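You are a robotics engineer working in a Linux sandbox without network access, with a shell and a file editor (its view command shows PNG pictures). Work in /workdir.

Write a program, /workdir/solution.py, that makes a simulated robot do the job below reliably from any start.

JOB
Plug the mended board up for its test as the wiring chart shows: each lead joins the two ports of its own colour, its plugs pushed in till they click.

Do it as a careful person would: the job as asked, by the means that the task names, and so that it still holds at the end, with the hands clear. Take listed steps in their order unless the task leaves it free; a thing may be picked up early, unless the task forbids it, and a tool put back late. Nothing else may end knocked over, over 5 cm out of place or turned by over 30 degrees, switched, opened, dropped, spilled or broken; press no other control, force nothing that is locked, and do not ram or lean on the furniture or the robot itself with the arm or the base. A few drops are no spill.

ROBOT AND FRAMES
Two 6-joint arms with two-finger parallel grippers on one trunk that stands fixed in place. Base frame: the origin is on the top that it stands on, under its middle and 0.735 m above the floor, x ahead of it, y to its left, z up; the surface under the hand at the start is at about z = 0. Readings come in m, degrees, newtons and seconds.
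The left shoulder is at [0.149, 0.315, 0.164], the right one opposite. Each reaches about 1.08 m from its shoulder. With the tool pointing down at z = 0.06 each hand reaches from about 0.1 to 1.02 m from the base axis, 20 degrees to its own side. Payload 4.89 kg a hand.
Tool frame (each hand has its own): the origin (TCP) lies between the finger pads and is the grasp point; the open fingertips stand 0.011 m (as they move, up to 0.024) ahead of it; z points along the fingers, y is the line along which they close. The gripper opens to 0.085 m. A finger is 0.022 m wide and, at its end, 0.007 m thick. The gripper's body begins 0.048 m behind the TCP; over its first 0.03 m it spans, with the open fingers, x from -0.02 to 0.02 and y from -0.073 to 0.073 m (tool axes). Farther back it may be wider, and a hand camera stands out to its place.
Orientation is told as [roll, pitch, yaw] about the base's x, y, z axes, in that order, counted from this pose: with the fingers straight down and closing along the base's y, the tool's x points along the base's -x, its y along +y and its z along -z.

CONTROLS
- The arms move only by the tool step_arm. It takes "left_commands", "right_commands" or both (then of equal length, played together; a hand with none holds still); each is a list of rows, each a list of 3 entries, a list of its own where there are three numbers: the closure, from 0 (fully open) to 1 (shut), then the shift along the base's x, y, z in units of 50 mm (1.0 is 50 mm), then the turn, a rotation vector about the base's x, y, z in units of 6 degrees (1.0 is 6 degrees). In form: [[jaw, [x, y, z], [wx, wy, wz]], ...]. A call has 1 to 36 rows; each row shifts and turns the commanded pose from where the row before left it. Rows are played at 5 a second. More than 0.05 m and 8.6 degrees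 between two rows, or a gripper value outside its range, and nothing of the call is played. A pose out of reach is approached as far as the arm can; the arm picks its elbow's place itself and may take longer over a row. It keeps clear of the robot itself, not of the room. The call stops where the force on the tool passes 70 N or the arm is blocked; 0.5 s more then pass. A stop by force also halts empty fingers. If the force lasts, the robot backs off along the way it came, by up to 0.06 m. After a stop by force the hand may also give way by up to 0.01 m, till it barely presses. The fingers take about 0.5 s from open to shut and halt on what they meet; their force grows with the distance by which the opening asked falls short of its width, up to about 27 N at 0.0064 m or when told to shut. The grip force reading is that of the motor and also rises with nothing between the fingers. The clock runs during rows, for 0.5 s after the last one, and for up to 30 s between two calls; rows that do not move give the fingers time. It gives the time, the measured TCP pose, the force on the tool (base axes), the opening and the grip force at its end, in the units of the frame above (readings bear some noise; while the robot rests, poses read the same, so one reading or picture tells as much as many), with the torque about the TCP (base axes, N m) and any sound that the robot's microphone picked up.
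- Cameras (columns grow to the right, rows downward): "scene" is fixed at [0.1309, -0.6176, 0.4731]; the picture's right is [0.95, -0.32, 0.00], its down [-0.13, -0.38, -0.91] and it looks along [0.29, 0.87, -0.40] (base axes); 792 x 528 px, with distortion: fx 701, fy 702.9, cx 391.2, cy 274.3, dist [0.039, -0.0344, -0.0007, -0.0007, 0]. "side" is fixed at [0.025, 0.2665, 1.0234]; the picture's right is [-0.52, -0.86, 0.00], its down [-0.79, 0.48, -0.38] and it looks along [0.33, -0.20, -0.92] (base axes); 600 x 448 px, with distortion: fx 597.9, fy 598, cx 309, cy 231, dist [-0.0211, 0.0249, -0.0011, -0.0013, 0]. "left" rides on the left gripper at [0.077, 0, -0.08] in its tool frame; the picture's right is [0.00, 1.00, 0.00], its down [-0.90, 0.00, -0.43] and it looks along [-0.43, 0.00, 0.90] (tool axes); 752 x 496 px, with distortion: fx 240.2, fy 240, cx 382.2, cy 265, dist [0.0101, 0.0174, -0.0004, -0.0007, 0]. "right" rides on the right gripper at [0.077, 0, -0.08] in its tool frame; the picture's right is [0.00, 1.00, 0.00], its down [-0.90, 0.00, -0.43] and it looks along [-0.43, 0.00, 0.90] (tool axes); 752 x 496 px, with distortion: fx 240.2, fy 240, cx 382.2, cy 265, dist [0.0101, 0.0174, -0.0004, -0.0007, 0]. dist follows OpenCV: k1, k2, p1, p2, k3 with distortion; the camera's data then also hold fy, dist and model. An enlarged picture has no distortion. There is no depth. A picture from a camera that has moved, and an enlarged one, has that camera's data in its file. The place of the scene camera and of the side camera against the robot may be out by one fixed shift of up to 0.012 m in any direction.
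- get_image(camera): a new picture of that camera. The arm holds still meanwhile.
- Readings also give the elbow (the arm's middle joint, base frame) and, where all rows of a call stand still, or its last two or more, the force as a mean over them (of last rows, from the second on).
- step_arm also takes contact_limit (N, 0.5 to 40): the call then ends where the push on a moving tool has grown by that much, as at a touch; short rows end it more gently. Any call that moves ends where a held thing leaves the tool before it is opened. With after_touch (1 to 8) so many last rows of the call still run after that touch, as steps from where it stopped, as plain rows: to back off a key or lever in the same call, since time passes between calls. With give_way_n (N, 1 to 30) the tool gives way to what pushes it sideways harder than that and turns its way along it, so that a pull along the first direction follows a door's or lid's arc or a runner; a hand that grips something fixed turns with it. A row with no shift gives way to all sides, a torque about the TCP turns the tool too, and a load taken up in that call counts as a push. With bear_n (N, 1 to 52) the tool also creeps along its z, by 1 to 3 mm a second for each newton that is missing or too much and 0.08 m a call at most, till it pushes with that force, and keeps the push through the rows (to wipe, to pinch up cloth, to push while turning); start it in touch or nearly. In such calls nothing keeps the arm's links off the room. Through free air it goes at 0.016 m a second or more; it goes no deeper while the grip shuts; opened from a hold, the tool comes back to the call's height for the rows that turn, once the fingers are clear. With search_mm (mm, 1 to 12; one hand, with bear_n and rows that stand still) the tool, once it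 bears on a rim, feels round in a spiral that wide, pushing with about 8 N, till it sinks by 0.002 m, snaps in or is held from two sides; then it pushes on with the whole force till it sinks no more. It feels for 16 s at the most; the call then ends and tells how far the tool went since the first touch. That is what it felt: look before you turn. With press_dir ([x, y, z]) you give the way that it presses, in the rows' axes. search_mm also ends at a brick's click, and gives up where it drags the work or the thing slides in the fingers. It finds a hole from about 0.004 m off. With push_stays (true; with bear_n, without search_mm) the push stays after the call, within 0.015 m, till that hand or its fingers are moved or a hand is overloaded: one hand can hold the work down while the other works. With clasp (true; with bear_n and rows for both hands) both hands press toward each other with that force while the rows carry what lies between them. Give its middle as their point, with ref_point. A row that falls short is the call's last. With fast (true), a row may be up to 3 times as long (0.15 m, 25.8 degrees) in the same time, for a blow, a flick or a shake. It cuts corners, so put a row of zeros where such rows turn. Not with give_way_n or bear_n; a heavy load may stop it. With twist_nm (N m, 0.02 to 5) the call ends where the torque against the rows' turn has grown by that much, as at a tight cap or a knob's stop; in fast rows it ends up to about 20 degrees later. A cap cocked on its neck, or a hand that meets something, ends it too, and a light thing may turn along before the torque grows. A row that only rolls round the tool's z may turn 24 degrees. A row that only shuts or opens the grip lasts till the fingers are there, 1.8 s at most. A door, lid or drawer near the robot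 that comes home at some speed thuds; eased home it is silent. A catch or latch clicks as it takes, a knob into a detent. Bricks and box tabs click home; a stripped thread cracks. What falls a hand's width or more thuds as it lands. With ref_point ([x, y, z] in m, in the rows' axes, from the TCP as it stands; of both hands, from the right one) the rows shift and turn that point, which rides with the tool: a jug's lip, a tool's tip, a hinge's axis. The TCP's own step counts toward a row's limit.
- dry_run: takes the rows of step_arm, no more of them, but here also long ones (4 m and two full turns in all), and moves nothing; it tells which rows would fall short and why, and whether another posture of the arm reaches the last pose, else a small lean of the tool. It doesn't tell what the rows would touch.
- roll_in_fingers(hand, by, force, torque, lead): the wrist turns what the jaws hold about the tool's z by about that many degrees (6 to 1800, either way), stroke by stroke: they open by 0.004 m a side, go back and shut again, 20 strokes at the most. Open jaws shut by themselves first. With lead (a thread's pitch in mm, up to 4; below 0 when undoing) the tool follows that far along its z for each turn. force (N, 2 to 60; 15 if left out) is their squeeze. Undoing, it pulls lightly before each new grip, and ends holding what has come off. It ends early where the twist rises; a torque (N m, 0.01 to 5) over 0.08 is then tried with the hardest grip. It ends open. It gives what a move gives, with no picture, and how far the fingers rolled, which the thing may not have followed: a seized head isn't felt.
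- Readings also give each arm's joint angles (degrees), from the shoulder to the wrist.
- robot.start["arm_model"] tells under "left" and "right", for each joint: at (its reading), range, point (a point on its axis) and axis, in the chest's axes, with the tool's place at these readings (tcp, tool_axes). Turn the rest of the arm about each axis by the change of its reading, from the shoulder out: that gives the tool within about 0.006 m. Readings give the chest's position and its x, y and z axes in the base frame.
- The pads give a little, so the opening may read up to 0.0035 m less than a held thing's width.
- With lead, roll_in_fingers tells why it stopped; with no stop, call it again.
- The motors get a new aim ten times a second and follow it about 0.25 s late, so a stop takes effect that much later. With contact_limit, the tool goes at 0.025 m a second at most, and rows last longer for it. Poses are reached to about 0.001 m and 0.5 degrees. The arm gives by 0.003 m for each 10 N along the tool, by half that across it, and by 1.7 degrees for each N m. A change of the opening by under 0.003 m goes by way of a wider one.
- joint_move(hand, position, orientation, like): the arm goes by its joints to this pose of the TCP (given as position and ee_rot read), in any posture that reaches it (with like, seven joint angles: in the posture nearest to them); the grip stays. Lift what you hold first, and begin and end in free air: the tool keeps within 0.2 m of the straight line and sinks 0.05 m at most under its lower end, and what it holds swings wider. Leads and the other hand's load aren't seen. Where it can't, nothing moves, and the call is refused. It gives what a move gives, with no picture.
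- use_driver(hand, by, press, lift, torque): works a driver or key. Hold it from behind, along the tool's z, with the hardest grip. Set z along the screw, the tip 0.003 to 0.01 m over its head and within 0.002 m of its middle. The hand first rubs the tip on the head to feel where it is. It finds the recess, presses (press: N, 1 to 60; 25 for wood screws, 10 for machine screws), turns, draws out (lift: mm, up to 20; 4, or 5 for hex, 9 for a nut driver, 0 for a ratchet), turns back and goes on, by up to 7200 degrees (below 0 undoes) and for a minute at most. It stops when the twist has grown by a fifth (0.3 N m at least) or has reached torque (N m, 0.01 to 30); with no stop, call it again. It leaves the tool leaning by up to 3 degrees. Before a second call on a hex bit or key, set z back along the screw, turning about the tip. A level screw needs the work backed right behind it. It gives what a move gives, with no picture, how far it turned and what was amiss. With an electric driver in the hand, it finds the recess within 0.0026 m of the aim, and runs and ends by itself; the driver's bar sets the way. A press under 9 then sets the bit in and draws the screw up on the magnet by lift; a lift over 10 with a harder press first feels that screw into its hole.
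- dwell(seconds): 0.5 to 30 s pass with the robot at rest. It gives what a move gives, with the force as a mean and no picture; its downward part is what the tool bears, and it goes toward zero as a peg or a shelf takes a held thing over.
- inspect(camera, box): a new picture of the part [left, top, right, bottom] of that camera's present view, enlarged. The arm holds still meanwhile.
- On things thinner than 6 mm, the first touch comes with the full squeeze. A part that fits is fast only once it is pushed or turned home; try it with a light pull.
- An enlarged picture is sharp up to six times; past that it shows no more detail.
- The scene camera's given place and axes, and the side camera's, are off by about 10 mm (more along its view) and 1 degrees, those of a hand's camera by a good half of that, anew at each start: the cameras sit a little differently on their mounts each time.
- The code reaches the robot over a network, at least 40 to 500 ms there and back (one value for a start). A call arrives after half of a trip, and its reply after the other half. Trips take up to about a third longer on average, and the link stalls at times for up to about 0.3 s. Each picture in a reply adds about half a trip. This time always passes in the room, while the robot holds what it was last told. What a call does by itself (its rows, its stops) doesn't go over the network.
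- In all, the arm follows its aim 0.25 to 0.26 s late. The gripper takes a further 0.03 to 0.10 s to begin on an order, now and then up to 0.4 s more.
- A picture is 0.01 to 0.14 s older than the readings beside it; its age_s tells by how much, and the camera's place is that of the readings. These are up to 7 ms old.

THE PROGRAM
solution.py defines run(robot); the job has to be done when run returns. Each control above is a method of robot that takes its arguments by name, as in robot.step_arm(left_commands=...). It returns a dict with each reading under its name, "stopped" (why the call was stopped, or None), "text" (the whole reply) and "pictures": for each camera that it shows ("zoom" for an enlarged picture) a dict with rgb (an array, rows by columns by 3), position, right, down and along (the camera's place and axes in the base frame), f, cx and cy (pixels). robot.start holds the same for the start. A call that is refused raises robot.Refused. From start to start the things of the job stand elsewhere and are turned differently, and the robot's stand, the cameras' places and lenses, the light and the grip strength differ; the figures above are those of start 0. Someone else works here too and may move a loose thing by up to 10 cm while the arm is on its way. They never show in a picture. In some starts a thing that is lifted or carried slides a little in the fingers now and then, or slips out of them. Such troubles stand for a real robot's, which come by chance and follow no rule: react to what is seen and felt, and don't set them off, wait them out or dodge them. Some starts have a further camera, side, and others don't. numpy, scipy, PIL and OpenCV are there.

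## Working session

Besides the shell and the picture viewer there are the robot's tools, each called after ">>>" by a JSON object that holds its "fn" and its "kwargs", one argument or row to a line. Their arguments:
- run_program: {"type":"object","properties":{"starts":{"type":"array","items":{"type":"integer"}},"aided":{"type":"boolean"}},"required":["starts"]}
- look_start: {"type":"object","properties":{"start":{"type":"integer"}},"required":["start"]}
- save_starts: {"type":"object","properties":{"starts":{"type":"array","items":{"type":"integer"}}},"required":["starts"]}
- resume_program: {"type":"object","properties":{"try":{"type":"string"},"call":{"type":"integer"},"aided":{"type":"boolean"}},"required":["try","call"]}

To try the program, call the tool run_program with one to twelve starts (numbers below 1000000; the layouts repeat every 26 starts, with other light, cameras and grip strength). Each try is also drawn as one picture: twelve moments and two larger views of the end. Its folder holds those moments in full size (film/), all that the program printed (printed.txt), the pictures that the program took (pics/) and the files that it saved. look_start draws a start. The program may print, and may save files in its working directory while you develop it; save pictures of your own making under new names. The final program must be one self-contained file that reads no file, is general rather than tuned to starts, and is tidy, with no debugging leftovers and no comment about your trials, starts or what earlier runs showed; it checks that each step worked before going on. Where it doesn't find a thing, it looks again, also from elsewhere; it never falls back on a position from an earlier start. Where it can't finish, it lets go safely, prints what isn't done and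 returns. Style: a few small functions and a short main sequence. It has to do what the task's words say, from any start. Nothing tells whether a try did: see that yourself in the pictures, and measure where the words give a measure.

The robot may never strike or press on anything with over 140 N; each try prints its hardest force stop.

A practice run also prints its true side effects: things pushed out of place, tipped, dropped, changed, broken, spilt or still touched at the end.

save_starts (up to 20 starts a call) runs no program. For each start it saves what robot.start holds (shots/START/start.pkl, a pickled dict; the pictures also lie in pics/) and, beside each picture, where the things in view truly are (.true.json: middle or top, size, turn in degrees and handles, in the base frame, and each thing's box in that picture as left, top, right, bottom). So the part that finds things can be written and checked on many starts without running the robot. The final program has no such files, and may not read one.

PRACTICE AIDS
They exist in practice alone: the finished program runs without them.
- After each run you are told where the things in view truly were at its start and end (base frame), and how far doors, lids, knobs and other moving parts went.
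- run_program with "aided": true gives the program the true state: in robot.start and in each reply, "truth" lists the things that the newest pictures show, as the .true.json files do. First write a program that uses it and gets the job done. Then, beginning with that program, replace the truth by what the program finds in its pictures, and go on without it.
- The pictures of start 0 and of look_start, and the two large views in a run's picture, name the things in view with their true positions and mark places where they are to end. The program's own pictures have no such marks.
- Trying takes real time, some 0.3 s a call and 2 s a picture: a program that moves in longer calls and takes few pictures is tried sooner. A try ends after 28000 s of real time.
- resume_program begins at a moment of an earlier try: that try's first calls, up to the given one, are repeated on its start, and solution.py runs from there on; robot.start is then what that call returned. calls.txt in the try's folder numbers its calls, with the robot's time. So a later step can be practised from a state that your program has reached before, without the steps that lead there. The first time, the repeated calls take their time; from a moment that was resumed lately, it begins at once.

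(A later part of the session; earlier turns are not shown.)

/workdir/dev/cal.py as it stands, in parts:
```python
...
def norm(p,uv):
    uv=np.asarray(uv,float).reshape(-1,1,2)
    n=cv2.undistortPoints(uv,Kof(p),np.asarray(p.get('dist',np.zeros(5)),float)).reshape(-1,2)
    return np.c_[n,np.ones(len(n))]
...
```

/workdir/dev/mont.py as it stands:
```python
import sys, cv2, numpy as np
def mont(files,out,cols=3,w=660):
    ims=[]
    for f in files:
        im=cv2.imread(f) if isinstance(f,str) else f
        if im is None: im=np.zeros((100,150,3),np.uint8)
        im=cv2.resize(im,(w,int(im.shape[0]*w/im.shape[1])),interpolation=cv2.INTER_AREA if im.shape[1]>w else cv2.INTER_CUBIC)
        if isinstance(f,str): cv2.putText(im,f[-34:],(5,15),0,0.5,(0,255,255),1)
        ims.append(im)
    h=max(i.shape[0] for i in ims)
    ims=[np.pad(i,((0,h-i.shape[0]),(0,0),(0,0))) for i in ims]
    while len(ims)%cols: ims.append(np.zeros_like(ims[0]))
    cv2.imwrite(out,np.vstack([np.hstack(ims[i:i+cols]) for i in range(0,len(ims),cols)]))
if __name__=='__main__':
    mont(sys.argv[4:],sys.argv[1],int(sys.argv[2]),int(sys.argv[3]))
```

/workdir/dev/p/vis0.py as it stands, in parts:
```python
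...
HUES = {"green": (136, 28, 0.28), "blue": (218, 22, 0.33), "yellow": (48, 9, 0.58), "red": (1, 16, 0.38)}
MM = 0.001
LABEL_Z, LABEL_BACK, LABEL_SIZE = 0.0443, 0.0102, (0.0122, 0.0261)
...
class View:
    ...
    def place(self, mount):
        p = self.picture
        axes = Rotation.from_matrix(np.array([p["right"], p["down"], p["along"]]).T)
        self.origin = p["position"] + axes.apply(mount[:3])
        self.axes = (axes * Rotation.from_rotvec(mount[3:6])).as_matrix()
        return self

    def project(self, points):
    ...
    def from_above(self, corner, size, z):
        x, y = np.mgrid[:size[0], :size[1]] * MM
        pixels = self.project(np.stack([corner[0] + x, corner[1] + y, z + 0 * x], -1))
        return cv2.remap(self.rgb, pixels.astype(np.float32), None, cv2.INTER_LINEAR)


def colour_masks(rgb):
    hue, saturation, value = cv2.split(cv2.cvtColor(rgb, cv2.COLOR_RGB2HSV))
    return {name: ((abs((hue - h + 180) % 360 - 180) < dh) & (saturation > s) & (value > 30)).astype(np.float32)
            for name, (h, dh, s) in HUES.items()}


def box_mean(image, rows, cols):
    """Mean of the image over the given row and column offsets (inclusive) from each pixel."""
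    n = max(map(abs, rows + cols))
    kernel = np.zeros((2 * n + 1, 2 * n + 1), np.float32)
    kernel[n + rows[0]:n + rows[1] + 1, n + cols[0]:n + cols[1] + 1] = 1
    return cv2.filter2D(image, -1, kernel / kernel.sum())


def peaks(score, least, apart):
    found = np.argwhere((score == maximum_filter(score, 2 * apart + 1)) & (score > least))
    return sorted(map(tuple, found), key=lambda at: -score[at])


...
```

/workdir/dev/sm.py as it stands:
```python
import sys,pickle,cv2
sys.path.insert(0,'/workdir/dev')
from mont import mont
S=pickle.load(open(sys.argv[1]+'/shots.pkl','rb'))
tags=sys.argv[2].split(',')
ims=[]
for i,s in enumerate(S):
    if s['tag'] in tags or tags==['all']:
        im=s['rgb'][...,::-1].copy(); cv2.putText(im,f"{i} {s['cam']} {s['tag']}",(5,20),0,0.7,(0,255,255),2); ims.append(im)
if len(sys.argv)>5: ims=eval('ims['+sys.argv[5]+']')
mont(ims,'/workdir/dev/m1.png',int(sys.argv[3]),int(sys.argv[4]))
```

>>> {"fn": "run_program", "kwargs": {
  "starts": [1,2,3,4],
  "aided": true
}}

```text
start 1: the program ran to its end; ended at 116 s after 86 calls; force stops 0; side effects: none; picture: runs/011_start1/film.png
truly, at the start (base frame, m): blue lead middle [0.271, 0.096, 0.003]; blue plug middle [0.367, 0.126, 0.006], turned -87.0 degrees; blue plug middle [0.37, 0.074, 0.006], turned -87.0 degrees; green lead middle [0.223, 0.346, 0.003]; green plug middle [0.298, 0.414, 0.006], turned -63.0 degrees; green plug middle [0.322, 0.368, 0.006], turned -62.0 degrees; yellow lead middle [0.301, -0.13, 0.003]; yellow plug middle [0.389, -0.081, 0.006], turned -76.0 degrees; yellow plug middle [0.402, -0.132, 0.006], turned -76.0 degrees; red lead middle [0.294, 0.212, 0.003]; red plug middle [0.394, 0.221, 0.006], turned -99.0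 degrees; red plug middle [0.386, 0.17, 0.006], turned -99.0 degrees; wiring chart middle [0.649, 0.153, 0.133], turned -90.0 degrees; new copper stator middle [0.46, 0.715, 0.019], turned -90.0 degrees; red scrap tray middle [0.37, 0.595, 0.014], turned -90.0 degrees; blue relay middle [0.375, -0.25, 0.014], turned -90.0 degrees
truly, at the end (base frame, m): blue lead middle [0.279, 0.105, 0.003]; blue plug middle [0.382, 0.128, 0.006], turned -93.0 degrees; blue plug middle [0.371, 0.075, 0.006], turned -88.0 degrees; green lead middle [0.223, 0.346, 0.003]; green plug middle [0.298, 0.414, 0.006], turned -63.0 degrees; green plug middle [0.322, 0.368, 0.006], turned -62.0 degrees; yellow lead middle [0.308, -0.101, 0.003]; yellow plug middle [0.399, -0.028, 0.006], turned -64.0 degrees; yellow plug middle [0.404, -0.133, 0.006], turned -85.0 degrees; red lead middle [0.293, 0.199, 0.003]; red plug middle [0.395, 0.219, 0.006], turned -86.0 degrees; red plug middle [0.387, 0.169, 0.006], turned -95.0 degrees; white block capacitor middle [0.375, -0.32, 0.018], turned -90.0 degrees; finned heat sink middle [0.265, -0.305, 0.02], turned -90.0 degrees; blue parts carrier middle [0.32, -0.285, 0.005], turned -90.0 degrees; wiring chart middle [0.649, 0.153, 0.133], turned -90.0 degrees
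0.0, -0.3, -0.1] []
MV 67.3 [0.42   0.0767 0.1   ] [-1.8 -0.8  1.3] [-0.1  0.2 -0.1] 0.0341 True [-0.4, -0.4, -0.2] []
MV 68.9 [0.364  0.0748 0.0655] [-2.1 -0.6  0.4] [-0.1 -0.   0. ] 0.0341 True [0.2, 0.3, 0.0] []
MV 71.3 [0.364  0.0748 0.0255] [-1.8 -0.6  0.4] [-0.1  0.1  0. ] 0.0341 True [0.4, -0.1, 0.6] []
MV 72.8 [0.364  0.0748 0.0255] [-1.7 -0.6  0.4] [-0.1  0.1  0. ] 0.0178 True [0.0, -0.8, -0.5] []
MV 74.8 [0.364  0.0748 0.0755] [-1.6 -0.5  0.8] [-0.1  0.1  0. ] 0.0178 True [0.4, -0.1, -0.6] []
MV 77.6 [0.392 0.219 0.077] [-2.5 -0.6 -0.1] [-0.1 -0.1 -0.1] 0.0178 True [0.5, 0.3, -0.5] []
MV 78.8 [0.412 0.219 0.052] [-1.6  0.1  0.5] [-0.  -0.2 -0.1] 0.0178 True [0.3, 0.0, -0.6] []
MV 80.2 [0.392 0.219 0.077] [-2.   1.3  0.2] [-0.  -0.1 -0.1] 0.0178 True [-0.5, -0.4, -0.4] []
MV 82.6 [0.364  0.0748 0.0755] [-1.  -0.4 -0.1] [0. 0. 0.] 0.0178 True [0.4, 1.2, 0.1] []
MV 85.7 [0.364  0.0748 0.0275] [-0.9 -0.3 -0.5] [-0.1 -0.   0. ] 0.0178 True [0.2, -0.4, -0.3] []
MV 87.0 [0.364  0.0748 0.0275] [-0.9 -0.3 -0.4] [-0.1 -0.   0. ] 0.034 True [-0.8, -0.2, 0.4] []
MV 88.2 [0.364  0.0748 0.1055] [-0.9 -0.2  1.6] [-0.1 -0.1 -0. ] 0.034 True [0.3, 0.4, -0.5] []
MV 90.4 [0.33 0.17 0.27] [-0.5 -0.5  1.2] [-0.1 -0.3  0. ] 0.0 True [0.0, 0.6, 0.3] []
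MV 93.2 [0.4349 0.1596 0.1   ] [ 1.1 -2.4 -0.9] [-0.  -0.1 -0. ] 0.0341 True [-0.1, -0.6, 0.0] []
MV 94.8 [0.3801 0.1712 0.0655] [ 0.3 -1.8 -0.3] [-0.  -0.2  0. ] 0.0341 True [0.0, 0.7, 0.1] []
MV 97.2 [0.3801 0.1712 0.0255] [-1.6 -0.4  0.6] [-0.  -0.1 -0. ] 0.0341 True [-0.2, -0.9, -0.1] []
MV 98.9 [0.3801 0.1712 0.0255] [-1.7 -0.4  0.6] [-0.  -0.1 -0. ] 0.0181 True [0.3, -0.8, -1.6] []
MV 100.9 [0.3801 0.1712 0.0755] [-0.5 -0.1 -0.6] [-0.  -0.1 -0. ] 0.0181 True [-0.4, -0.1, -0.8] []
MV 103.1 [0.392 0.087 0.077] [ 0.2 -1.2 -0.4] [0. 0. 0.] 0.0181 True [-0.4, -0.7, 0.1] []
MV 104.3 [0.412 0.087 0.052] [-0.6  0.2 -0.6] [0. 0. 0.] 0.0181 True [-0.2, 0.3, 0.3] []
MV 105.7 [0.392 0.087 0.077] [-0.9  0.2  0.2] [-0.1 -0.1 -0. ] 0.0181 True [0.3, -0.3, -0.5] []
MV 107.4 [0.3801 0.1712 0.0755] [0.9 0.2 0.9] [ 0.   0.1 -0. ] 0.0181 True [0.1, 1.3, 0.5] []
MV 110.5 [0.3801 0.1712 0.0275] [-0.8 -0.2 -0.3] [0.1 0.1 0.1] 0.0181 True [0.4, -0.2, -0.2] []
MV 111.9 [0.3801 0.1712 0.0275] [-0.9 -0.2 -0.3] [0.1 0.1 0.1] 0.0339 True [0.8, 0.1, -0.1] []
MV 113.1 [0.3801 0.1712 0.1055] [ 0.1 -1.4 -1.1] [0.  0.  0.1] 0.0339 True [-0.5, 0.3, 0.3] []
MV 115.3 [0.33 0.17 0.27] [-0.5 -0.2 -0.6] [-0.1 -0.2 -0.2] 0.0001 True [-0.4, -0.1, -0.1] []

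start 2: the program ran to its end; ended at 117 s after 105 calls; force stops 0; side effects: none; picture: runs/011_start2/film.png
truly, at the start (base frame, m): blue lead middle [0.283, 0.191, 0.003]; blue plug middle [0.38, 0.22, 0.006], turned -88.0 degrees; blue plug middle [0.382, 0.168, 0.006], turned -88.0 degrees; green lead middle [0.267, 0.429, 0.003]; green plug middle [0.367, 0.412, 0.006], turned -115.0 degrees; green plug middle [0.345, 0.365, 0.006], turned -115.0 degrees; yellow lead middle [0.238, 0.05, 0.003]; yellow plug middle [0.339, 0.06, 0.006], turned -99.0 degrees; yellow plug middle [0.33, 0.009, 0.006], turned -99.0 degrees; red lead middle [0.249, 0.334, 0.003]; red plug middle [0.345, 0.302, 0.006], turned -124.0 degrees; red plug middle [0.317, 0.259, 0.006], turned -124.0 degrees; red scrap tray middle [0.37, 0.645, 0.014], turned -90.0 degrees; blue relay middle [0.375, -0.2, 0.014], turned -90.0 degrees; round buzzer middle [0.32, -0.2, 0.011], turned -90.0 degrees; wiring chart middle [0.646, 0.252, 0.133], turned -89.0 degrees
truly, at the end (base frame, m): blue lead middle [0.287, 0.192, 0.003]; blue plug middle [0.385, 0.207, 0.006], turned -98.0 degrees; blue plug middle [0.383, 0.168, 0.006], turned -89.0 degrees; green lead middle [0.265, 0.419, 0.003]; green plug middle [0.368, 0.409, 0.006], turned -105.0 degrees; green plug middle [0.345, 0.365, 0.006], turned -111.0 degrees; yellow lead middle [0.245, 0.06, 0.003]; yellow plug middle [0.353, 0.078, 0.006], turned -97.0 degrees; yellow plug middle [0.331, 0.009, 0.006], turned -100.0 degrees; red lead middle [0.253, 0.331, 0.003]; red plug middle [0.355, 0.302, 0.006], turned -116.0 degrees; red plug middle [0.318, 0.259, 0.006], turned -121.0 degrees; white block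 capacitor middle [0.375, -0.27, 0.018], turned -90.0 degrees; power board leaflet middle [0.599, -0.44, 0.133], turned -90.0 degrees; finned heat sink middle [0.265, -0.255, 0.02], turned -90.0 degrees; wiring chart middle [0.646, 0.252, 0.133], turned -89.0 degrees
1, -0.2, -1.0] []
MV 76.0 [0.3585 0.231  0.1   ] [-0.8 -0.2 -2.6] [-0.2  0.3  0.2] 0.034 True [-0.5, 0.2, -1.2] []
MV 77.1 [0.312  0.2624 0.0655] [-0.1  1.4 -1.9] [-0.3  0.1  0.3] 0.034 True [0.7, 0.9, -0.3] []
MV 79.4 [0.312  0.2624 0.0255] [ 0.2  0.3 -0.5] [-0.2  0.3  0.2] 0.034 True [-0.1, -0.1, -0.3] []
MV 80.8 [0.312  0.2624 0.0255] [ 0.2  0.3 -0.5] [-0.2  0.3  0.2] 0.0182 True [0.2, -0.3, -0.1] []
MV 82.3 [0.312  0.2624 0.0755] [ 0.9  0.  -0.2] [-0.2  0.3  0.3] 0.0182 True [0.6, 0.2, -1.2] []
MV 84.3 [0.389 0.186 0.077] [1.3 0.8 0.5] [-0.2  0.   0. ] 0.0182 True [0.4, 0.5, 0.0] []
MV 85.3 [0.409 0.186 0.052] [ 0.1  0.3 -0.8] [-0.1  0.  -0.1] 0.0182 True [-0.4, -0.1, -0.5] []
MV 86.3 [0.389 0.186 0.077] [ 0.2 -0.1 -0.7] [-0.1  0.  -0.1] 0.0182 True [-0.7, -0.2, 0.1] []
MV 88.1 [0.312  0.2624 0.0755] [-0.3 -0.1 -0.9] [-0.1  0.3  0.1] 0.0182 True [-0.6, -0.4, -0.3] []
MV 90.7 [0.312  0.2624 0.0275] [1.  0.6 0.9] [-0.3 -0.1  0.2] 0.0182 True [0.6, 1.1, -0.8] []
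MV 91.9 [0.312  0.2624 0.0275] [0.9 0.6 0.9] [-0.3 -0.1  0.2] 0.0341 True [-0.1, 0.4, 0.0] []
MV 92.9 [0.312  0.2624 0.1055] [0.3 0.8 1.3] [-0.3 -0.3  0.2] 0.0341 True [-0.5, 0.3, -0.6] []
MV 94.9 [0.33 0.17 0.27] [ 0.7 -1.4  0.7] [-0.2  0.1  0.1] 0.0001 True [0.4, 0.8, -0.5] []
MV 97.4 [0.3903 0.3439 0.1   ] [-1.7 -0.9  0.4] [-0.1 -0.   0.3] 0.0339 True [0.1, 0.3, 0.1] []
MV 98.6 [0.3396 0.3675 0.0655] [-2.7 -2.1 -0.6] [-0.2 -0.2  0.3] 0.0339 True [-0.4, -0.5, 0.4] []
MV 100.8 [0.3396 0.3675 0.0255] [-1.4 -1.1  0.8] [-0.1 -0.   0.3] 0.0339 True [0.2, 0.2, -0.2] []
MV 102.1 [0.3396 0.3675 0.0255] [-1.5 -1.1  0.8] [-0.1 -0.  -0. ] 0.0186 True [0.0, 0.3, 0.0] []
MV 103.7 [0.3396 0.3675 0.0755] [-1.  -1.7 -0.3] [-0.1 -0.  -0. ] 0.018 True [-0.8, 0.1, -0.5] []
MV 105.8 [0.389 0.274 0.077] [-1.2 -1.  -0.5] [-0.2 -0.3  0.3] 0.018 True [-0.2, 0.5, 0.9] []
MV 106.8 [0.409 0.274 0.052] [-0.9  0.3  0.2] [-0.2 -0.3  0.2] 0.018 True [0.1, 0.4, 0.0] []
MV 107.9 [0.389 0.274 0.077] [-1.6  1.  -1.1] [-0.2 -0.2  0.3] 0.018 True [0.7, -0.4, 0.4] []
MV 109.7 [0.3396 0.3675 0.0755] [-0.9 -0.1 -0.8] [-0.1  0.2  0. ] 0.018 True [-0.5, 0.0, 0.1] []
MV 112.4 [0.3396 0.3675 0.0275] [-0.8  0.4  0.7] [-0.1  0.2  0.1] 0.018 True [0.4, 0.6, 0.1] []
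MV 113.6 [0.3396 0.3675 0.0275] [-0.8  0.3  0.7] [-0.1  0.2  0.1] 0.0342 True [-0.2, -0.5, 0.8] []
MV 114.6 [0.3396 0.3675 0.1055] [0.8 0.3 1.2] [-0.  -0.1  0.1] 0.0342 True [0.5, -0.1, -0.6] []
MV 117.0 [0.33 0.17 0.27] [0.8 0.3 1.3] [-0.1 -0.1 -0.1] 0.0 True [0.6, 0.5, -0.2] []

start 3: the program ran to its end; ended at 122 s after 105 calls; force stops 0; side effects: none; picture: runs/011_start3/film.png
truly, at the start (base frame, m): blue lead middle [0.27, 0.128, 0.003]; blue plug middle [0.368, 0.168, 0.006], turned -94.0 degrees; blue plug middle [0.364, 0.116, 0.006], turned -94.0 degrees; green lead middle [0.259, 0.382, 0.003]; green plug middle [0.359, 0.397, 0.006], turned -96.0 degrees; green plug middle [0.353, 0.346, 0.006], turned -96.0 degrees; yellow lead middle [0.26, -0.111, 0.003]; yellow plug middle [0.331, -0.039, 0.006], turned -60.0 degrees; yellow plug middle [0.357, -0.084, 0.006], turned -60.0 degrees; red lead middle [0.207, 0.249, 0.003]; red plug middle [0.302, 0.212, 0.006], turned -126.0 degrees; red plug middle [0.271, 0.17, 0.006], turned -126.0 degrees; red scrap tray middle [0.32, 0.595, 0.014], turned -90.0 degrees; new copper stator middle [0.41, 0.715, 0.019], turned -90.0 degrees; wiring chart middle [0.593, 0.17, 0.133], turned -90.0 degrees; burnt stator middle [0.235, 0.715, 0.019], turned -90.0 degrees
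truly, at the end (base frame, m): blue lead middle [0.272, 0.127, 0.003]; blue plug middle [0.371, 0.162, 0.006], turned -98.0 degrees; blue plug middle [0.364, 0.115, 0.006], turned -94.0 degrees; green lead middle [0.255, 0.366, 0.003]; green plug middle [0.35, 0.383, 0.006], turned -94.0 degrees; green plug middle [0.354, 0.346, 0.006], turned -91.0 degrees; yellow lead middle [0.265, -0.072, 0.003]; yellow plug middle [0.349, 0.007, 0.006], turned -58.0 degrees; yellow plug middle [0.362, -0.083, 0.006], turned -72.0 degrees; red lead middle [0.2, 0.251, 0.003]; red plug middle [0.301, 0.221, 0.006], turned -117.0 degrees; red plug middle [0.277, 0.203, 0.006], turned -104.0 degrees; wiring chart middle [0.593, 0.17, 0.133], turned -90.0 degrees; white block capacitor middle [0.325, -0.32, 0.018], turned -90.0 degrees; power board leaflet middle [0.549, -0.49, 0.133], turned -90.0 degrees; finned heat sink middle [0.215, -0.305, 0.02], turned -90.0 degrees
0.2] 0.0341 True [-0.2, 0.3, 0.0] []
MV 80.1 [0.2702 0.2056 0.0655] [0.1 1.8 0.4] [-0.3  0.1 -0.3] 0.0341 True [0.4, -0.3, 0.0] []
MV 82.3 [0.2702 0.2056 0.0255] [0.2 0.7 2.8] [ 0.   0.  -0.1] 0.0341 True [-2.9, 0.3, 6.2] []
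MV 83.7 [0.2702 0.2056 0.0255] [0.3 0.8 2.3] [-0.4  0.1  0. ] 0.0182 True [-0.3, 0.6, 6.4] []
MV 85.3 [0.2702 0.2056 0.0755] [-0.4  0.   0.3] [-0.3  0.2  0. ] 0.0182 True [-0.1, -0.8, -0.3] []
MV 87.6 [0.336 0.104 0.077] [ 0.2 -0.8  0.6] [-0.2  0.  -0.1] 0.0182 True [0.5, -0.5, -0.6] []
MV 88.7 [0.356 0.104 0.052] [0.3 0.8 0.7] [-0.1  0.  -0.1] 0.0182 True [0.9, -0.2, 0.1] []
MV 89.7 [0.336 0.104 0.077] [0.6 1.1 0.7] [-0.1  0.1 -0.1] 0.0182 True [0.4, 0.2, -0.4] []
MV 91.8 [0.2702 0.2056 0.0755] [-0.5 -0.1  1.1] [-0.1  0.  -0.3] 0.0182 True [-0.5, 0.0, 0.0] []
MV 94.5 [0.2702 0.2056 0.0275] [-0.4  0.   1.8] [-0.1  0.  -0.3] 0.0182 True [-0.7, -0.5, -0.3] []
MV 95.7 [0.2702 0.2056 0.0275] [-0.4  0.   1.9] [-0.1  0.  -0.3] 0.0336 True [-1.3, -0.3, -0.4] []
MV 96.8 [0.2702 0.2056 0.1055] [ 0.7 -0.6  2.8] [-0.2 -0.  -0.2] 0.0336 True [-0.3, 0.9, 0.2] []
MV 98.8 [0.33 0.17 0.27] [-0.5 -1.2  0.6] [-0.1 -0.1 -0.1] 0.0004 True [0.2, 0.8, 0.4] []
MV 101.4 [0.4027 0.3408 0.1   ] [ 0.7 -0.7  0.8] [-0.1 -0.2  0.2] 0.0342 True [-0.2, -0.5, 0.2] []
MV 102.6 [0.347  0.3466 0.0655] [ 0.6 -1.7 -0.9] [-0.1 -0.4  0.2] 0.0342 True [0.3, 0.1, 0.4] []
MV 104.9 [0.347  0.3466 0.0255] [0.3 0.4 0.7] [-0.1 -0.2  0.2] 0.0342 True [0.8, 0.6, 0.3] []
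MV 106.3 [0.347  0.3466 0.0255] [0.4 0.5 0.8] [-0.1 -0.2  0.2] 0.0179 True [0.3, 0.2, -0.4] []
MV 107.9 [0.347  0.3466 0.0755] [1.3 1.  1.2] [-0.1 -0.2  0.2] 0.0179 True [0.2, 0.7, -0.1] []
MV 110.3 [0.336 0.192 0.077] [1.4 1.  0.2] [-0.3  0.2 -0.1] 0.0179 True [0.0, -0.4, -0.9] []
MV 111.3 [0.356 0.192 0.052] [1.5 0.7 0.9] [-0.3  0.2 -0.1] 0.0179 True [0.1, 0.7, -0.6] []
MV 112.3 [0.336 0.192 0.077] [2.  0.1 1.7] [-0.3  0.1 -0.1] 0.0179 True [0.2, -0.2, 0.2] []
MV 114.6 [0.347  0.3466 0.0755] [-0.  -1.1  1.7] [-0.2  0.2 -0.1] 0.0179 True [0.1, -0.5, 0.5] []
MV 117.6 [0.347  0.3466 0.0275] [0.6 0.8 2.8] [-0.2  0.2  0. ] 0.0179 False [-0.1, -0.8, 1.1] ['stopped in row 5 (left hand): the force on the tool changed by as much as was asked; the c']
MV 118.8 [0.3476 0.3474 0.0303] [-0.3 -0.7 -0.6] [0. 0. 0.] 0.034 True [0.3, -0.9, -0.3] []
MV 119.9 [0.347  0.3466 0.1055] [-0.8 -1.9 -0.4] [ 0.1 -0.2 -0. ] 0.034 True [-0.2, -0.6, 0.4] []
MV 122.3 [0.33 0.17 0.27] [-0.9 -2.  -0.2] [ 0.1 -0.3 -0.1] 0.0 True [-1.2, 0.2, 0.4] []

start 4: the program ran to its end; ended at 124 s after 105 calls; force stops 0; side effects: none; picture: runs/011_start4/film.png
truly, at the start (base frame, m): blue lead middle [0.268, 0.199, 0.003]; blue plug middle [0.369, 0.209, 0.006], turned -99.0 degrees; blue plug middle [0.36, 0.157, 0.006], turned -99.0 degrees; green lead middle [0.262, 0.368, 0.003]; green plug middle [0.334, 0.443, 0.006], turned -60.0 degrees; green plug middle [0.366, 0.378, 0.007], turned -68.0 degrees; yellow lead middle [0.263, -0.04, 0.003]; yellow plug middle [0.352, 0.008, 0.006], turned -77.0 degrees; yellow plug middle [0.364, -0.043, 0.006], turned -77.0 degrees; red lead middle [0.272, 0.359, 0.006]; red plug middle [0.365, 0.304, 0.006], turned -128.0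 degrees; red plug middle [0.313, 0.271, 0.006], turned -137.0 degrees; wiring chart middle [0.6, 0.166, 0.133], turned -90.0 degrees; new copper stator middle [0.41, 0.715, 0.019], turned -90.0 degrees; red scrap tray middle [0.32, 0.595, 0.014], turned -90.0 degrees; blower motor leaflet middle [0.584, 0.88, 0.133], turned -90.0 degrees
truly, at the end (base frame, m): blue lead middle [0.267, 0.2, 0.003]; blue plug middle [0.367, 0.209, 0.006], turned -104.0 degrees; blue plug middle [0.359, 0.157, 0.006], turned -99.0 degrees; green lead middle [0.262, 0.321, 0.007]; green plug middle [0.32, 0.41, 0.006], turned -38.0 degrees; green plug middle [0.353, 0.356, 0.007], turned -60.0 degrees; yellow lead middle [0.265, -0.021, 0.003]; yellow plug middle [0.354, 0.049, 0.006], turned -67.0 degrees; yellow plug middle [0.364, -0.043, 0.006], turned -79.0 degrees; red lead middle [0.232, 0.315, 0.004]; red plug middle [0.334, 0.304, 0.006], turned -110.0 degrees; red plug middle [0.315, 0.263, 0.006], turned -103.0 degrees; wiring chart middle [0.6, 0.166, 0.133], turned -90.0 degrees; white block capacitor middle [0.325, -0.32, 0.018], turned -90.0 degrees; power board leaflet middle [0.549, -0.49, 0.133], turned -90.0 degrees; blue relay middle [0.325, -0.25, 0.014], turned -90.0 degrees
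.0001 True [0.0, -0.9, 0.2] []
MV 78.6 [0.3471 0.2344 0.1   ] [-1.9 -0.6  0.5] [0.2 0.2 0.1] 0.0341 True [0.0, 0.3, 0.3] []
MV 79.9 [0.3089 0.2754 0.0655] [-1.9 -0.4 -0.2] [-0.1  0.1  0.1] 0.0341 True [-0.2, -0.1, -0.1] []
MV 82.1 [0.3089 0.2754 0.0255] [-1.5  0.2  0.9] [0.2 0.2 0.1] 0.0341 True [0.3, 0.7, 0.1] []
MV 83.6 [0.3089 0.2754 0.0255] [-1.5  0.2  1. ] [0.1 0.1 0.1] 0.0179 True [0.1, -0.4, -0.1] []
MV 85.2 [0.3089 0.2754 0.0755] [-1.6  0.3  0.9] [0.2 0.2 0.1] 0.0179 True [-0.6, -0.8, -0.5] []
MV 87.9 [0.343 0.1   0.077] [-1.6 -2.2  0. ] [-0.1  0.  -0.2] 0.0179 True [0.1, -0.3, 0.0] []
MV 89.0 [0.363 0.1   0.052] [-1.3  0.4 -0.8] [-0.1  0.  -0.2] 0.0179 True [-0.1, 0.3, -0.8] []
MV 90.2 [0.343 0.1   0.077] [ 0.7  0.5 -0.2] [-0.1  0.  -0.2] 0.0179 True [0.4, -0.1, -0.3] []
MV 92.6 [0.3089 0.2754 0.0755] [-1.4 -0.9  0.8] [ 0.   0.1 -0.1] 0.0179 True [0.6, 0.3, 1.4] []
MV 95.4 [0.3089 0.2754 0.0275] [-0.1  0.1  0.6] [0.1 0.2 0. ] 0.0179 True [0.1, 0.5, 0.3] []
MV 96.6 [0.3089 0.2754 0.0275] [-0.   0.1  0.7] [0.1 0.2 0. ] 0.0339 True [0.4, 0.1, 0.6] []
MV 97.7 [0.3089 0.2754 0.1055] [-1.5 -0.7  0.3] [ 0.1 -0.  -0. ] 0.0339 True [-0.2, 0.2, -0.2] []
MV 99.9 [0.33 0.17 0.27] [-0.9  0.4  0.8] [0. 0. 0.] 0.0 True [0.6, 1.2, 0.5] []
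MV 102.5 [0.4006 0.3705 0.1   ] [-1.4 -1.7  1.5] [ 0.  -0.1 -0.3] 0.034 True [0.5, -0.2, -0.8] []
MV 103.7 [0.3473 0.3531 0.0655] [-0.3 -0.1  0.4] [ 0.1 -0.2 -0.2] 0.034 True [0.4, -0.3, -0.5] []
MV 106.0 [0.3473 0.3531 0.0255] [-0.3  0.1  0.7] [ 0.  -0.1 -0.3] 0.034 True [-0.6, 0.2, 0.8] []
MV 107.5 [0.3473 0.3531 0.0255] [-0.4  0.1  0.6] [ 0.  -0.1 -0.3] 0.0178 True [-0.4, 0.1, 0.2] []
MV 109.1 [0.3473 0.3531 0.0755] [-0.7 -0.1  0.1] [ 0.  -0.1 -0.3] 0.0178 True [0.7, -0.2, 0.8] []
MV 111.9 [0.343 0.188 0.077] [ 0.7 -1.6 -0.6] [-0.3 -0.2 -0.1] 0.0178 True [0.0, 0.0, 0.0] []
MV 113.0 [0.363 0.188 0.052] [ 0.2 -0.1 -0.8] [-0.2  0.   0. ] 0.0178 True [0.2, -0.1, -0.2] []
MV 114.0 [0.343 0.188 0.077] [ 1.9  0.7 -1.5] [-0.2  0.  -0.1] 0.0178 True [0.3, 0.0, -0.1] []
MV 116.5 [0.3473 0.3531 0.0755] [-0.5 -1.   1.1] [-0.1  0.2  0.1] 0.0178 True [-0.3, 0.7, -1.0] []
MV 119.3 [0.3473 0.3531 0.0275] [-0.6 -0.1  0.7] [-0.1  0.2  0.1] 0.0178 True [-0.2, -0.4, 0.6] []
MV 120.5 [0.3473 0.3531 0.0275] [-0.5 -0.   0.7] [-0.1  0.2  0.1] 0.0341 True [-0.3, -0.2, 0.7] []
MV 121.6 [0.3473 0.3531 0.1055] [-1.1  0.1  0.9] [0.  0.  0.1] 0.0341 True [0.7, 0.4, 0.3] []
MV 124.0 [0.33 0.17 0.27] [-2.7 -0.3  0.6] [0. 0. 0.] 0.0 True [-0.2, 0.7, 0.6] []
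```

```bash
cd /workdir; python3 dev/sm.py runs/011_start2 first,cal,calz 5 400; cp dev/m1.png dev/m2.png;  python3 dev/sm.py runs/011_start4 survey,close,held 6 330
```

```text
(no output)
```

View /workdir/dev/m2.png

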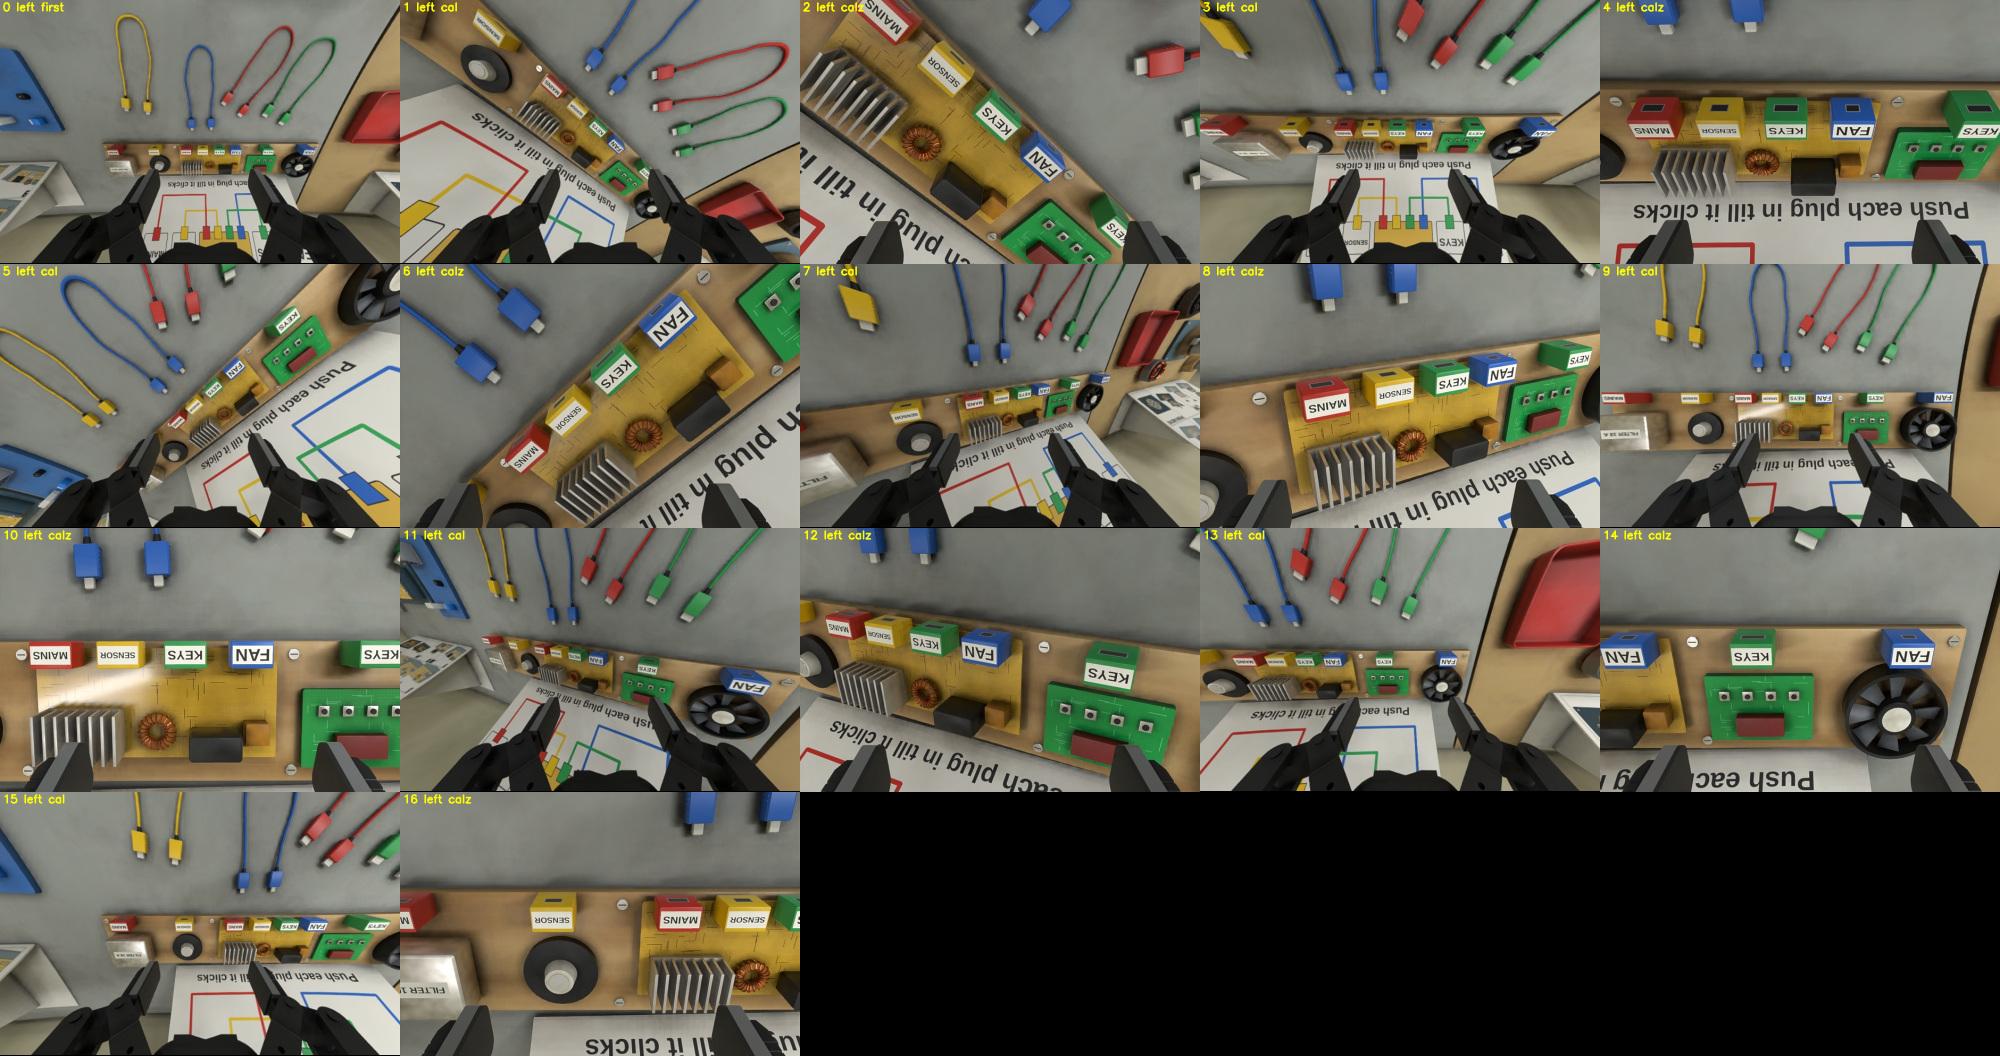

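View /workdir/dev/m1.png

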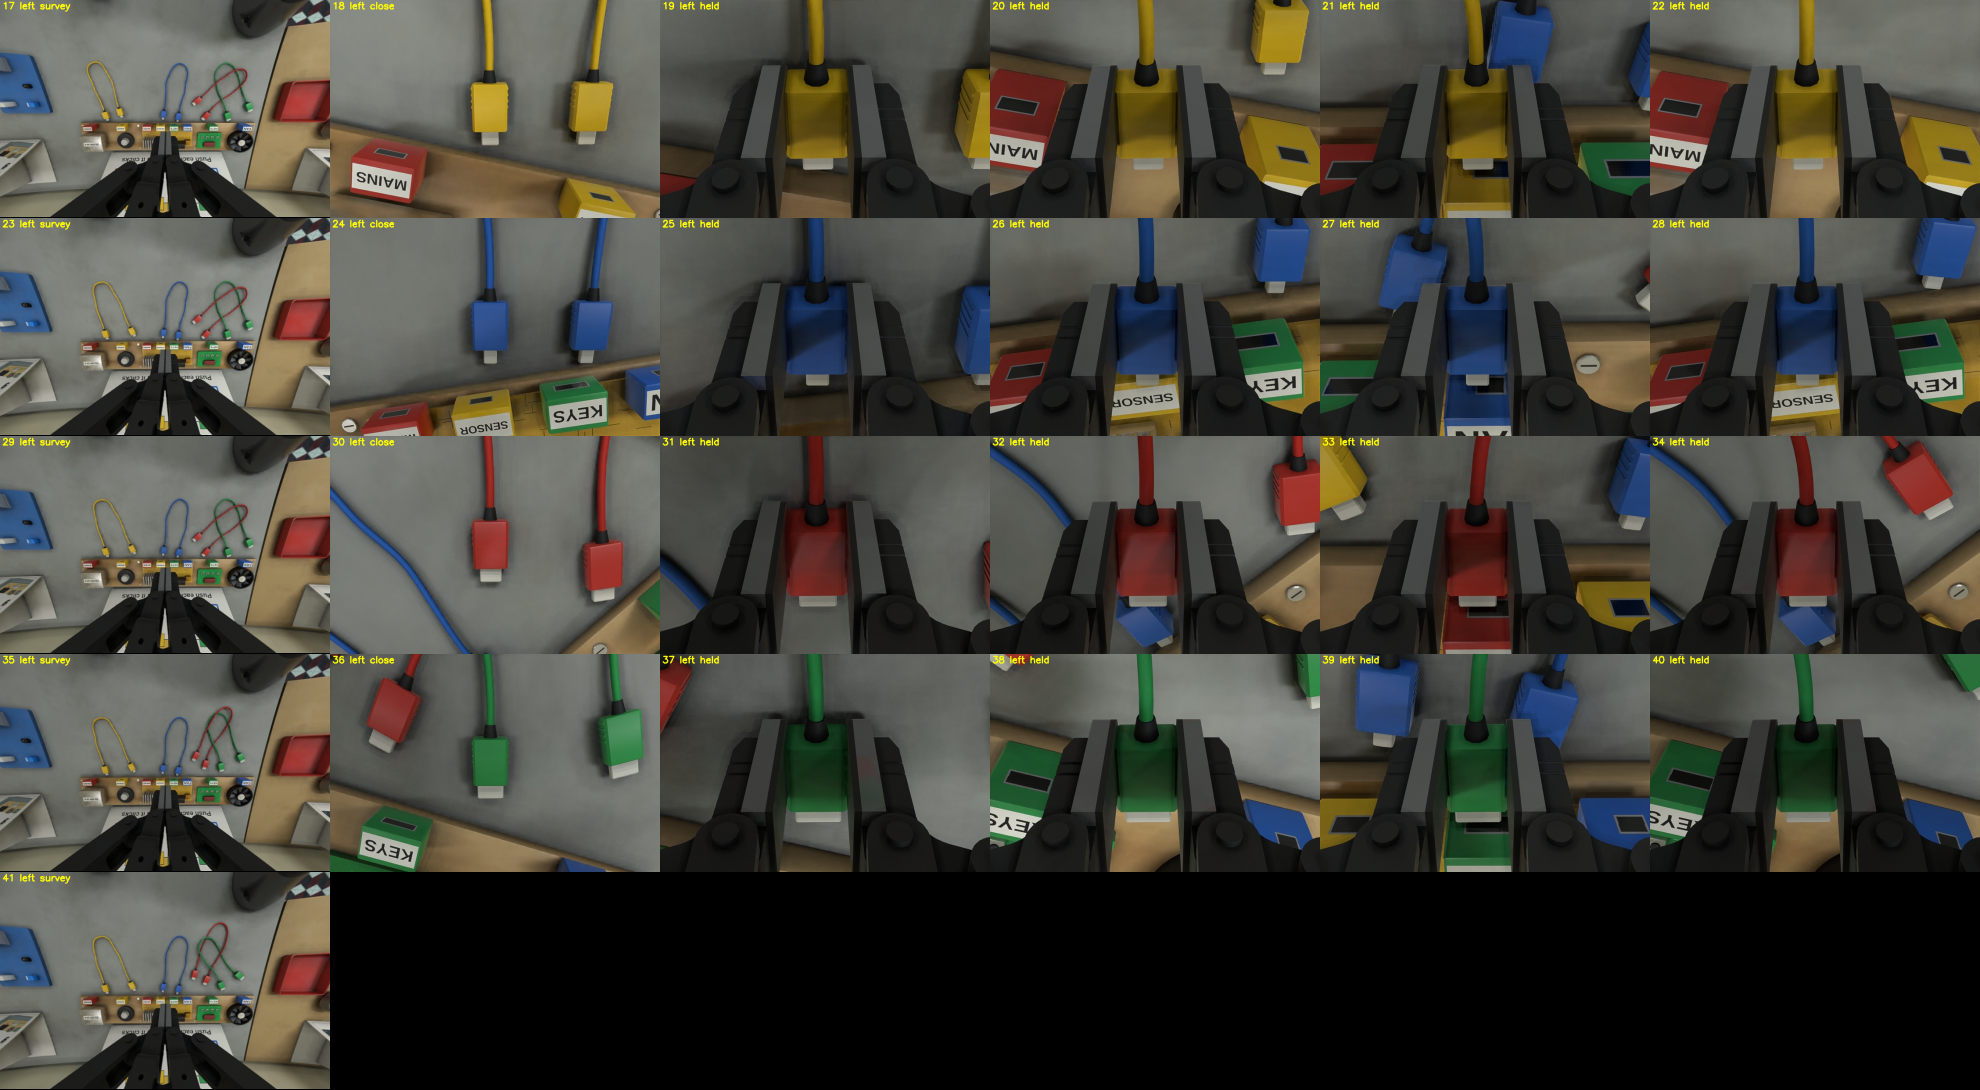

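```bash
cd /workdir; cat > dev/p/vis1.py <<'E'


def find_labels(view, corner=(0.25, -0.35), size=(400, 1150)):
    top = view.from_above(corner, size, LABEL_Z)
    white = top.min(2) / np.percentile(view.rgb.min(2), 60)
    label = box_mean(white, (-6, 6), (-13, 13))
    around = [box_mean(white, (-6, 6), (15, 18)), box_mean(white, (-6, 6), (-18, -15)),
              box_mean(white, (-11, -8), (-13, 13)), box_mean(white, (8, 10), (-13, 13))]
    contrast = label - np.mean(around, 0)
    tint = colour_masks(box_mean(top, (-13, -9), (-11, 11)))
    out = []
    for at in peaks(contrast * (label > 1.1 * np.max(around, 0)), 0.3, 10):
        out += [(name, corner + np.array(at) * MM, contrast[at]) for name in HUES if tint[name][at]]
    return out


def edge(view, image, middle, across, along, reach):
    """Shift along `across` to the steepest rise of the image about the segment middle +- along, and that rise."""
    shifts = np.arange(-reach, reach + 1e-6, 0.1 * MM)
    pixels = view.project(middle + shifts[:, None, None] * across + np.linspace(-1, 1, 21)[:, None] * along)
    profile = map_coordinates(image, [pixels[..., 1], pixels[..., 0]], order=1, cval=np.nan).mean(1)
    rise = np.nan_to_num(gaussian_filter1d(profile, 3, order=1, mode="nearest"))
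    return shifts[rise.argmax()], rise.max()


def centre_label(view, place):
    image, middle = view.rgb.min(2), np.array([*place, LABEL_Z])
    x, y = np.eye(3)[:2]
    for axis, other, half, length in ((x, y, LABEL_SIZE[0] / 2, 11 * MM), (y, x, LABEL_SIZE[1] / 2, 5 * MM)):
        a, ra = edge(view, image, middle - half * axis, axis, length * other, 1.5 * MM)
        b, rb = edge(view, image, middle + half * axis, -axis, length * other, 1.5 * MM)
        if min(ra, rb) < 1 or abs(a + b) > 1.5 * MM:
            return None
        middle = middle + (a - b) / 2 * axis
    return middle
E
cat dev/p/vis0.py dev/p/vis1.py > dev/v.py
cat > dev/t_cal.py <<'E'
import sys,pickle,time; sys.path[:0]=['dev']
from v import *
def fit(obs,mount,places,extra=''):
    n=len(places)
    def res(q):
        z=LABEL_Z+(q[-1] if 'z' in extra else 0)
        P=np.c_[q[6:6+2*n].reshape(n,2),np.full(n,z)]
        out=[]
        for v,i,px in obs:
            v.place(q[:6]); u=v.project(P[i]); p=v.picture
            out.append(((u-[p['cx'],p['cy']])*(1+(q[-2] if 'f' in extra else 0))+[p['cx'],p['cy']]-px).ravel()*240/p['f'])
        return np.concatenate(out+[q[-2:]*1e-3])
    r=least_squares(res,np.r_[mount,places.ravel(),0,0],loss='soft_l1',f_scale=0.3,x_scale=1e-3)
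    return r.x[:6],r.x[6:6+2*n].reshape(n,2),r.x[-2:],r.fun
def show(tag,m,pl,ex,f):
    k=np.polyfit(pl[:,1],pl[:,0],1)
    print(f'{tag:8s}',(m[:3]*1000).round(2),np.degrees(m[3:]).round(2),'x',round(pl[:,0].mean()*1000,2),'sd',round((pl[:,0]-np.polyval(k,pl[:,1])).std()*1000,2),'yaw',round(-np.degrees(k[0]),2),'y',round(pl[:,1].mean()*1000,2),((pl[:,1]-pl[:,1].mean())*1000).round(1),(ex*1000).round(2),len(f)//2,np.median(abs(f)).round(2),abs(f).max().round(1))
np.set_printoptions(linewidth=250,suppress=True)
for d in sys.argv[1:]:
    S=pickle.load(open(d+'/shots.pkl','rb'))
    L=sorted(find_labels(View(S[0],np.zeros(6))),key=lambda l:l[1][1])
    print(d,' '.join(f"{n[0]}({p[0]*1000:.0f},{p[1]*1000:.0f}|{sc:.2f})" for n,p,sc in L))
    if len(L)!=8: continue
    cols=[l[0] for l in L]; places=np.array([l[1] for l in L])
    def observe(tag,mount,places,fine):
        obs=[]
        for s in S:
            if s['tag'] not in tag: continue
            v=View(s,mount); I=[];U=[]
            if fine:
                for i,p in enumerate(places):
                    c=centre_label(v,p)
                    if c is not None: I.append(i); U.append(v.project(c))
            else:
                for n,p,sc in find_labels(v,places.min(0)-0.06,(120,640)):
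                    dd=[np.linalg.norm(p-q)+(n!=c) for c,q in zip(cols,places)]
                    if min(dd)<0.03: I.append(np.argmin(dd)); U.append(v.project([*p,LABEL_Z]))
            if I: obs.append((v,I,np.array(U)))
        return obs
    t=time.time()
    m,pl,ex,f=fit(observe(['first','cal'],np.zeros(6),places,0),np.zeros(6),places); show('coarse',m,pl,ex,f); print(time.time()-t)
    r=fit(observe(['calz'],np.zeros(6),places,0),np.zeros(6),places); show('coarsez',*r)
    for tag in (['cal'],['calz']):
        o=observe(tag,m,pl,1)
        for e in ('','zf'): show(tag[0]+e,*fit(o,m,pl,e))
E
python3 dev/t_cal.py runs/011_start*
```

```text
runs/011_start1 r(444,-82|0.74) y(444,22|0.77) r(443,105|0.92) y(443,149|1.06) g(443,192|1.01) b(443,236|0.80) g(442,319|1.01) b(442,424|0.83)
coarse   [2.   7.07 0.06] [ 0.24 -0.28  0.33] x 449.35 sd 0.13 yaw -0.01 y 170.46 [-254.6 -150.   -65.8  -21.7   21.9   65.8  149.   255.3] [0. 0.] 50 0.23 33.8
2.790524959564209
coarsez  [5.65 7.73 1.33] [ 0.32 -1.29  0.22] x 450.05 sd 0.22 yaw 0.05 y 169.35 [-253.8 -148.   -65.1  -20.7   22.7   67.1  152.   245.8] [0. 0.] 28 0.25 16.2
cal      [2.26 6.3  0.4 ] [-0.03 -0.34  0.33] x 449.71 sd 0.04 yaw -0.0 y 170.42 [-255.  -150.   -66.   -21.9   22.1   66.   149.8  255. ] [0. 0.] 51 0.08 0.4
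calzf    [2.28 5.9  1.  ] [-0.08 -0.35  0.33] x 449.67 sd 0.03 yaw -0.0 y 170.4 [-255.  -149.9  -65.9  -21.9   22.1   66.   149.7  255. ] [-0.94 -0.43] 51 0.08 0.3
calz     [2.08 6.26 0.63] [-0.01 -0.35  0.32] x 449.74 sd 0.11 yaw 0.02 y 170.45 [-255.  -150.1  -66.   -22.    21.9   65.9  149.9  255.3] [0. 0.] 31 0.06 0.2
calzzf   [2.12 6.14 0.26] [-0.   -0.36  0.31] x 448.19 sd 3.19 yaw 1.01 y 172.46 [-257.  -152.   -68.   -24.    19.9   63.8  147.9  269.3] [ 3.56 -0.29] 31 0.06 0.3
runs/011_start2 b(371,-217|0.59) r(452,-33|0.76) y(452,71|0.87) r(452,153|0.93) y(452,197|1.03) g(452,240|1.02) b(452,283|0.81) g(452,365|1.03) b(452,467|0.78)
runs/011_start3 r(395,-82|0.78) y(395,21|0.86) r(394,104|0.91) y(395,147|0.98) r(250,168|0.32) g(395,191|1.00) b(395,234|0.85) g(395,317|0.89) b(395,420|0.83)
runs/011_start4 r(401,-89|0.80) y(401,16|0.88) r(400,100|0.92) y(400,145|0.99) g(399,189|0.99) b(399,233|0.86) g(399,317|0.92) b(398,422|0.86)
coarse   [ 2.68 -1.45  1.35] [-0.2  -0.03  0.44] x 398.93 sd 0.12 yaw -0.11 y 171.07 [-243.6 -151.3  -67.7  -23.5   20.2   64.5  148.5  252.9] [0. 0.] 50 0.24 18.2
2.0314064025878906
coarsez  [ 4.09  1.65 -0.27] [ 0.61 -0.59  0.37] x 399.36 sd 0.34 yaw -0.0 y 168.66 [-256.  -149.2  -65.9  -21.7   22.5   66.7  146.4  257.2] [0. 0.] 32 0.23 12.8
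cal      [ 2.74 -0.86  1.46] [-0.03 -0.07  0.44] x 400.41 sd 0.88 yaw 0.32 y 6.66 [-1394.2    13.     96.8   140.8   184.7   228.7   312.6   417.6] [0. 0.] 48 0.11 0.6
calzf    [ 2.7  -1.23  2.19] [-0.07 -0.06  0.44] x 399.2 sd 0.21 yaw -0.04 y 170.66 [-246.1 -150.9  -67.2  -23.2   20.7   64.6  148.6  253.6] [-1.72 -0.42] 48 0.09 0.7
calz     [ 2.23 -0.8   1.41] [0.02 0.   0.44] x 398.45 sd 1.63 yaw -0.6 y 170.4 [-247.6 -151.   -67.   -23.    21.    65.   148.7  253.9] [0. 0.] 30 0.1 0.3
calzzf   [ 2.28 -1.13  1.7 ] [-0.02 -0.01  0.44] x 400.38 sd 2.45 yaw 0.65 y 170.12 [-249.4 -150.7  -66.6  -22.7   21.2   65.2  149.   254.1] [ 0.88 -0.37] 30 0.06 0.2
```

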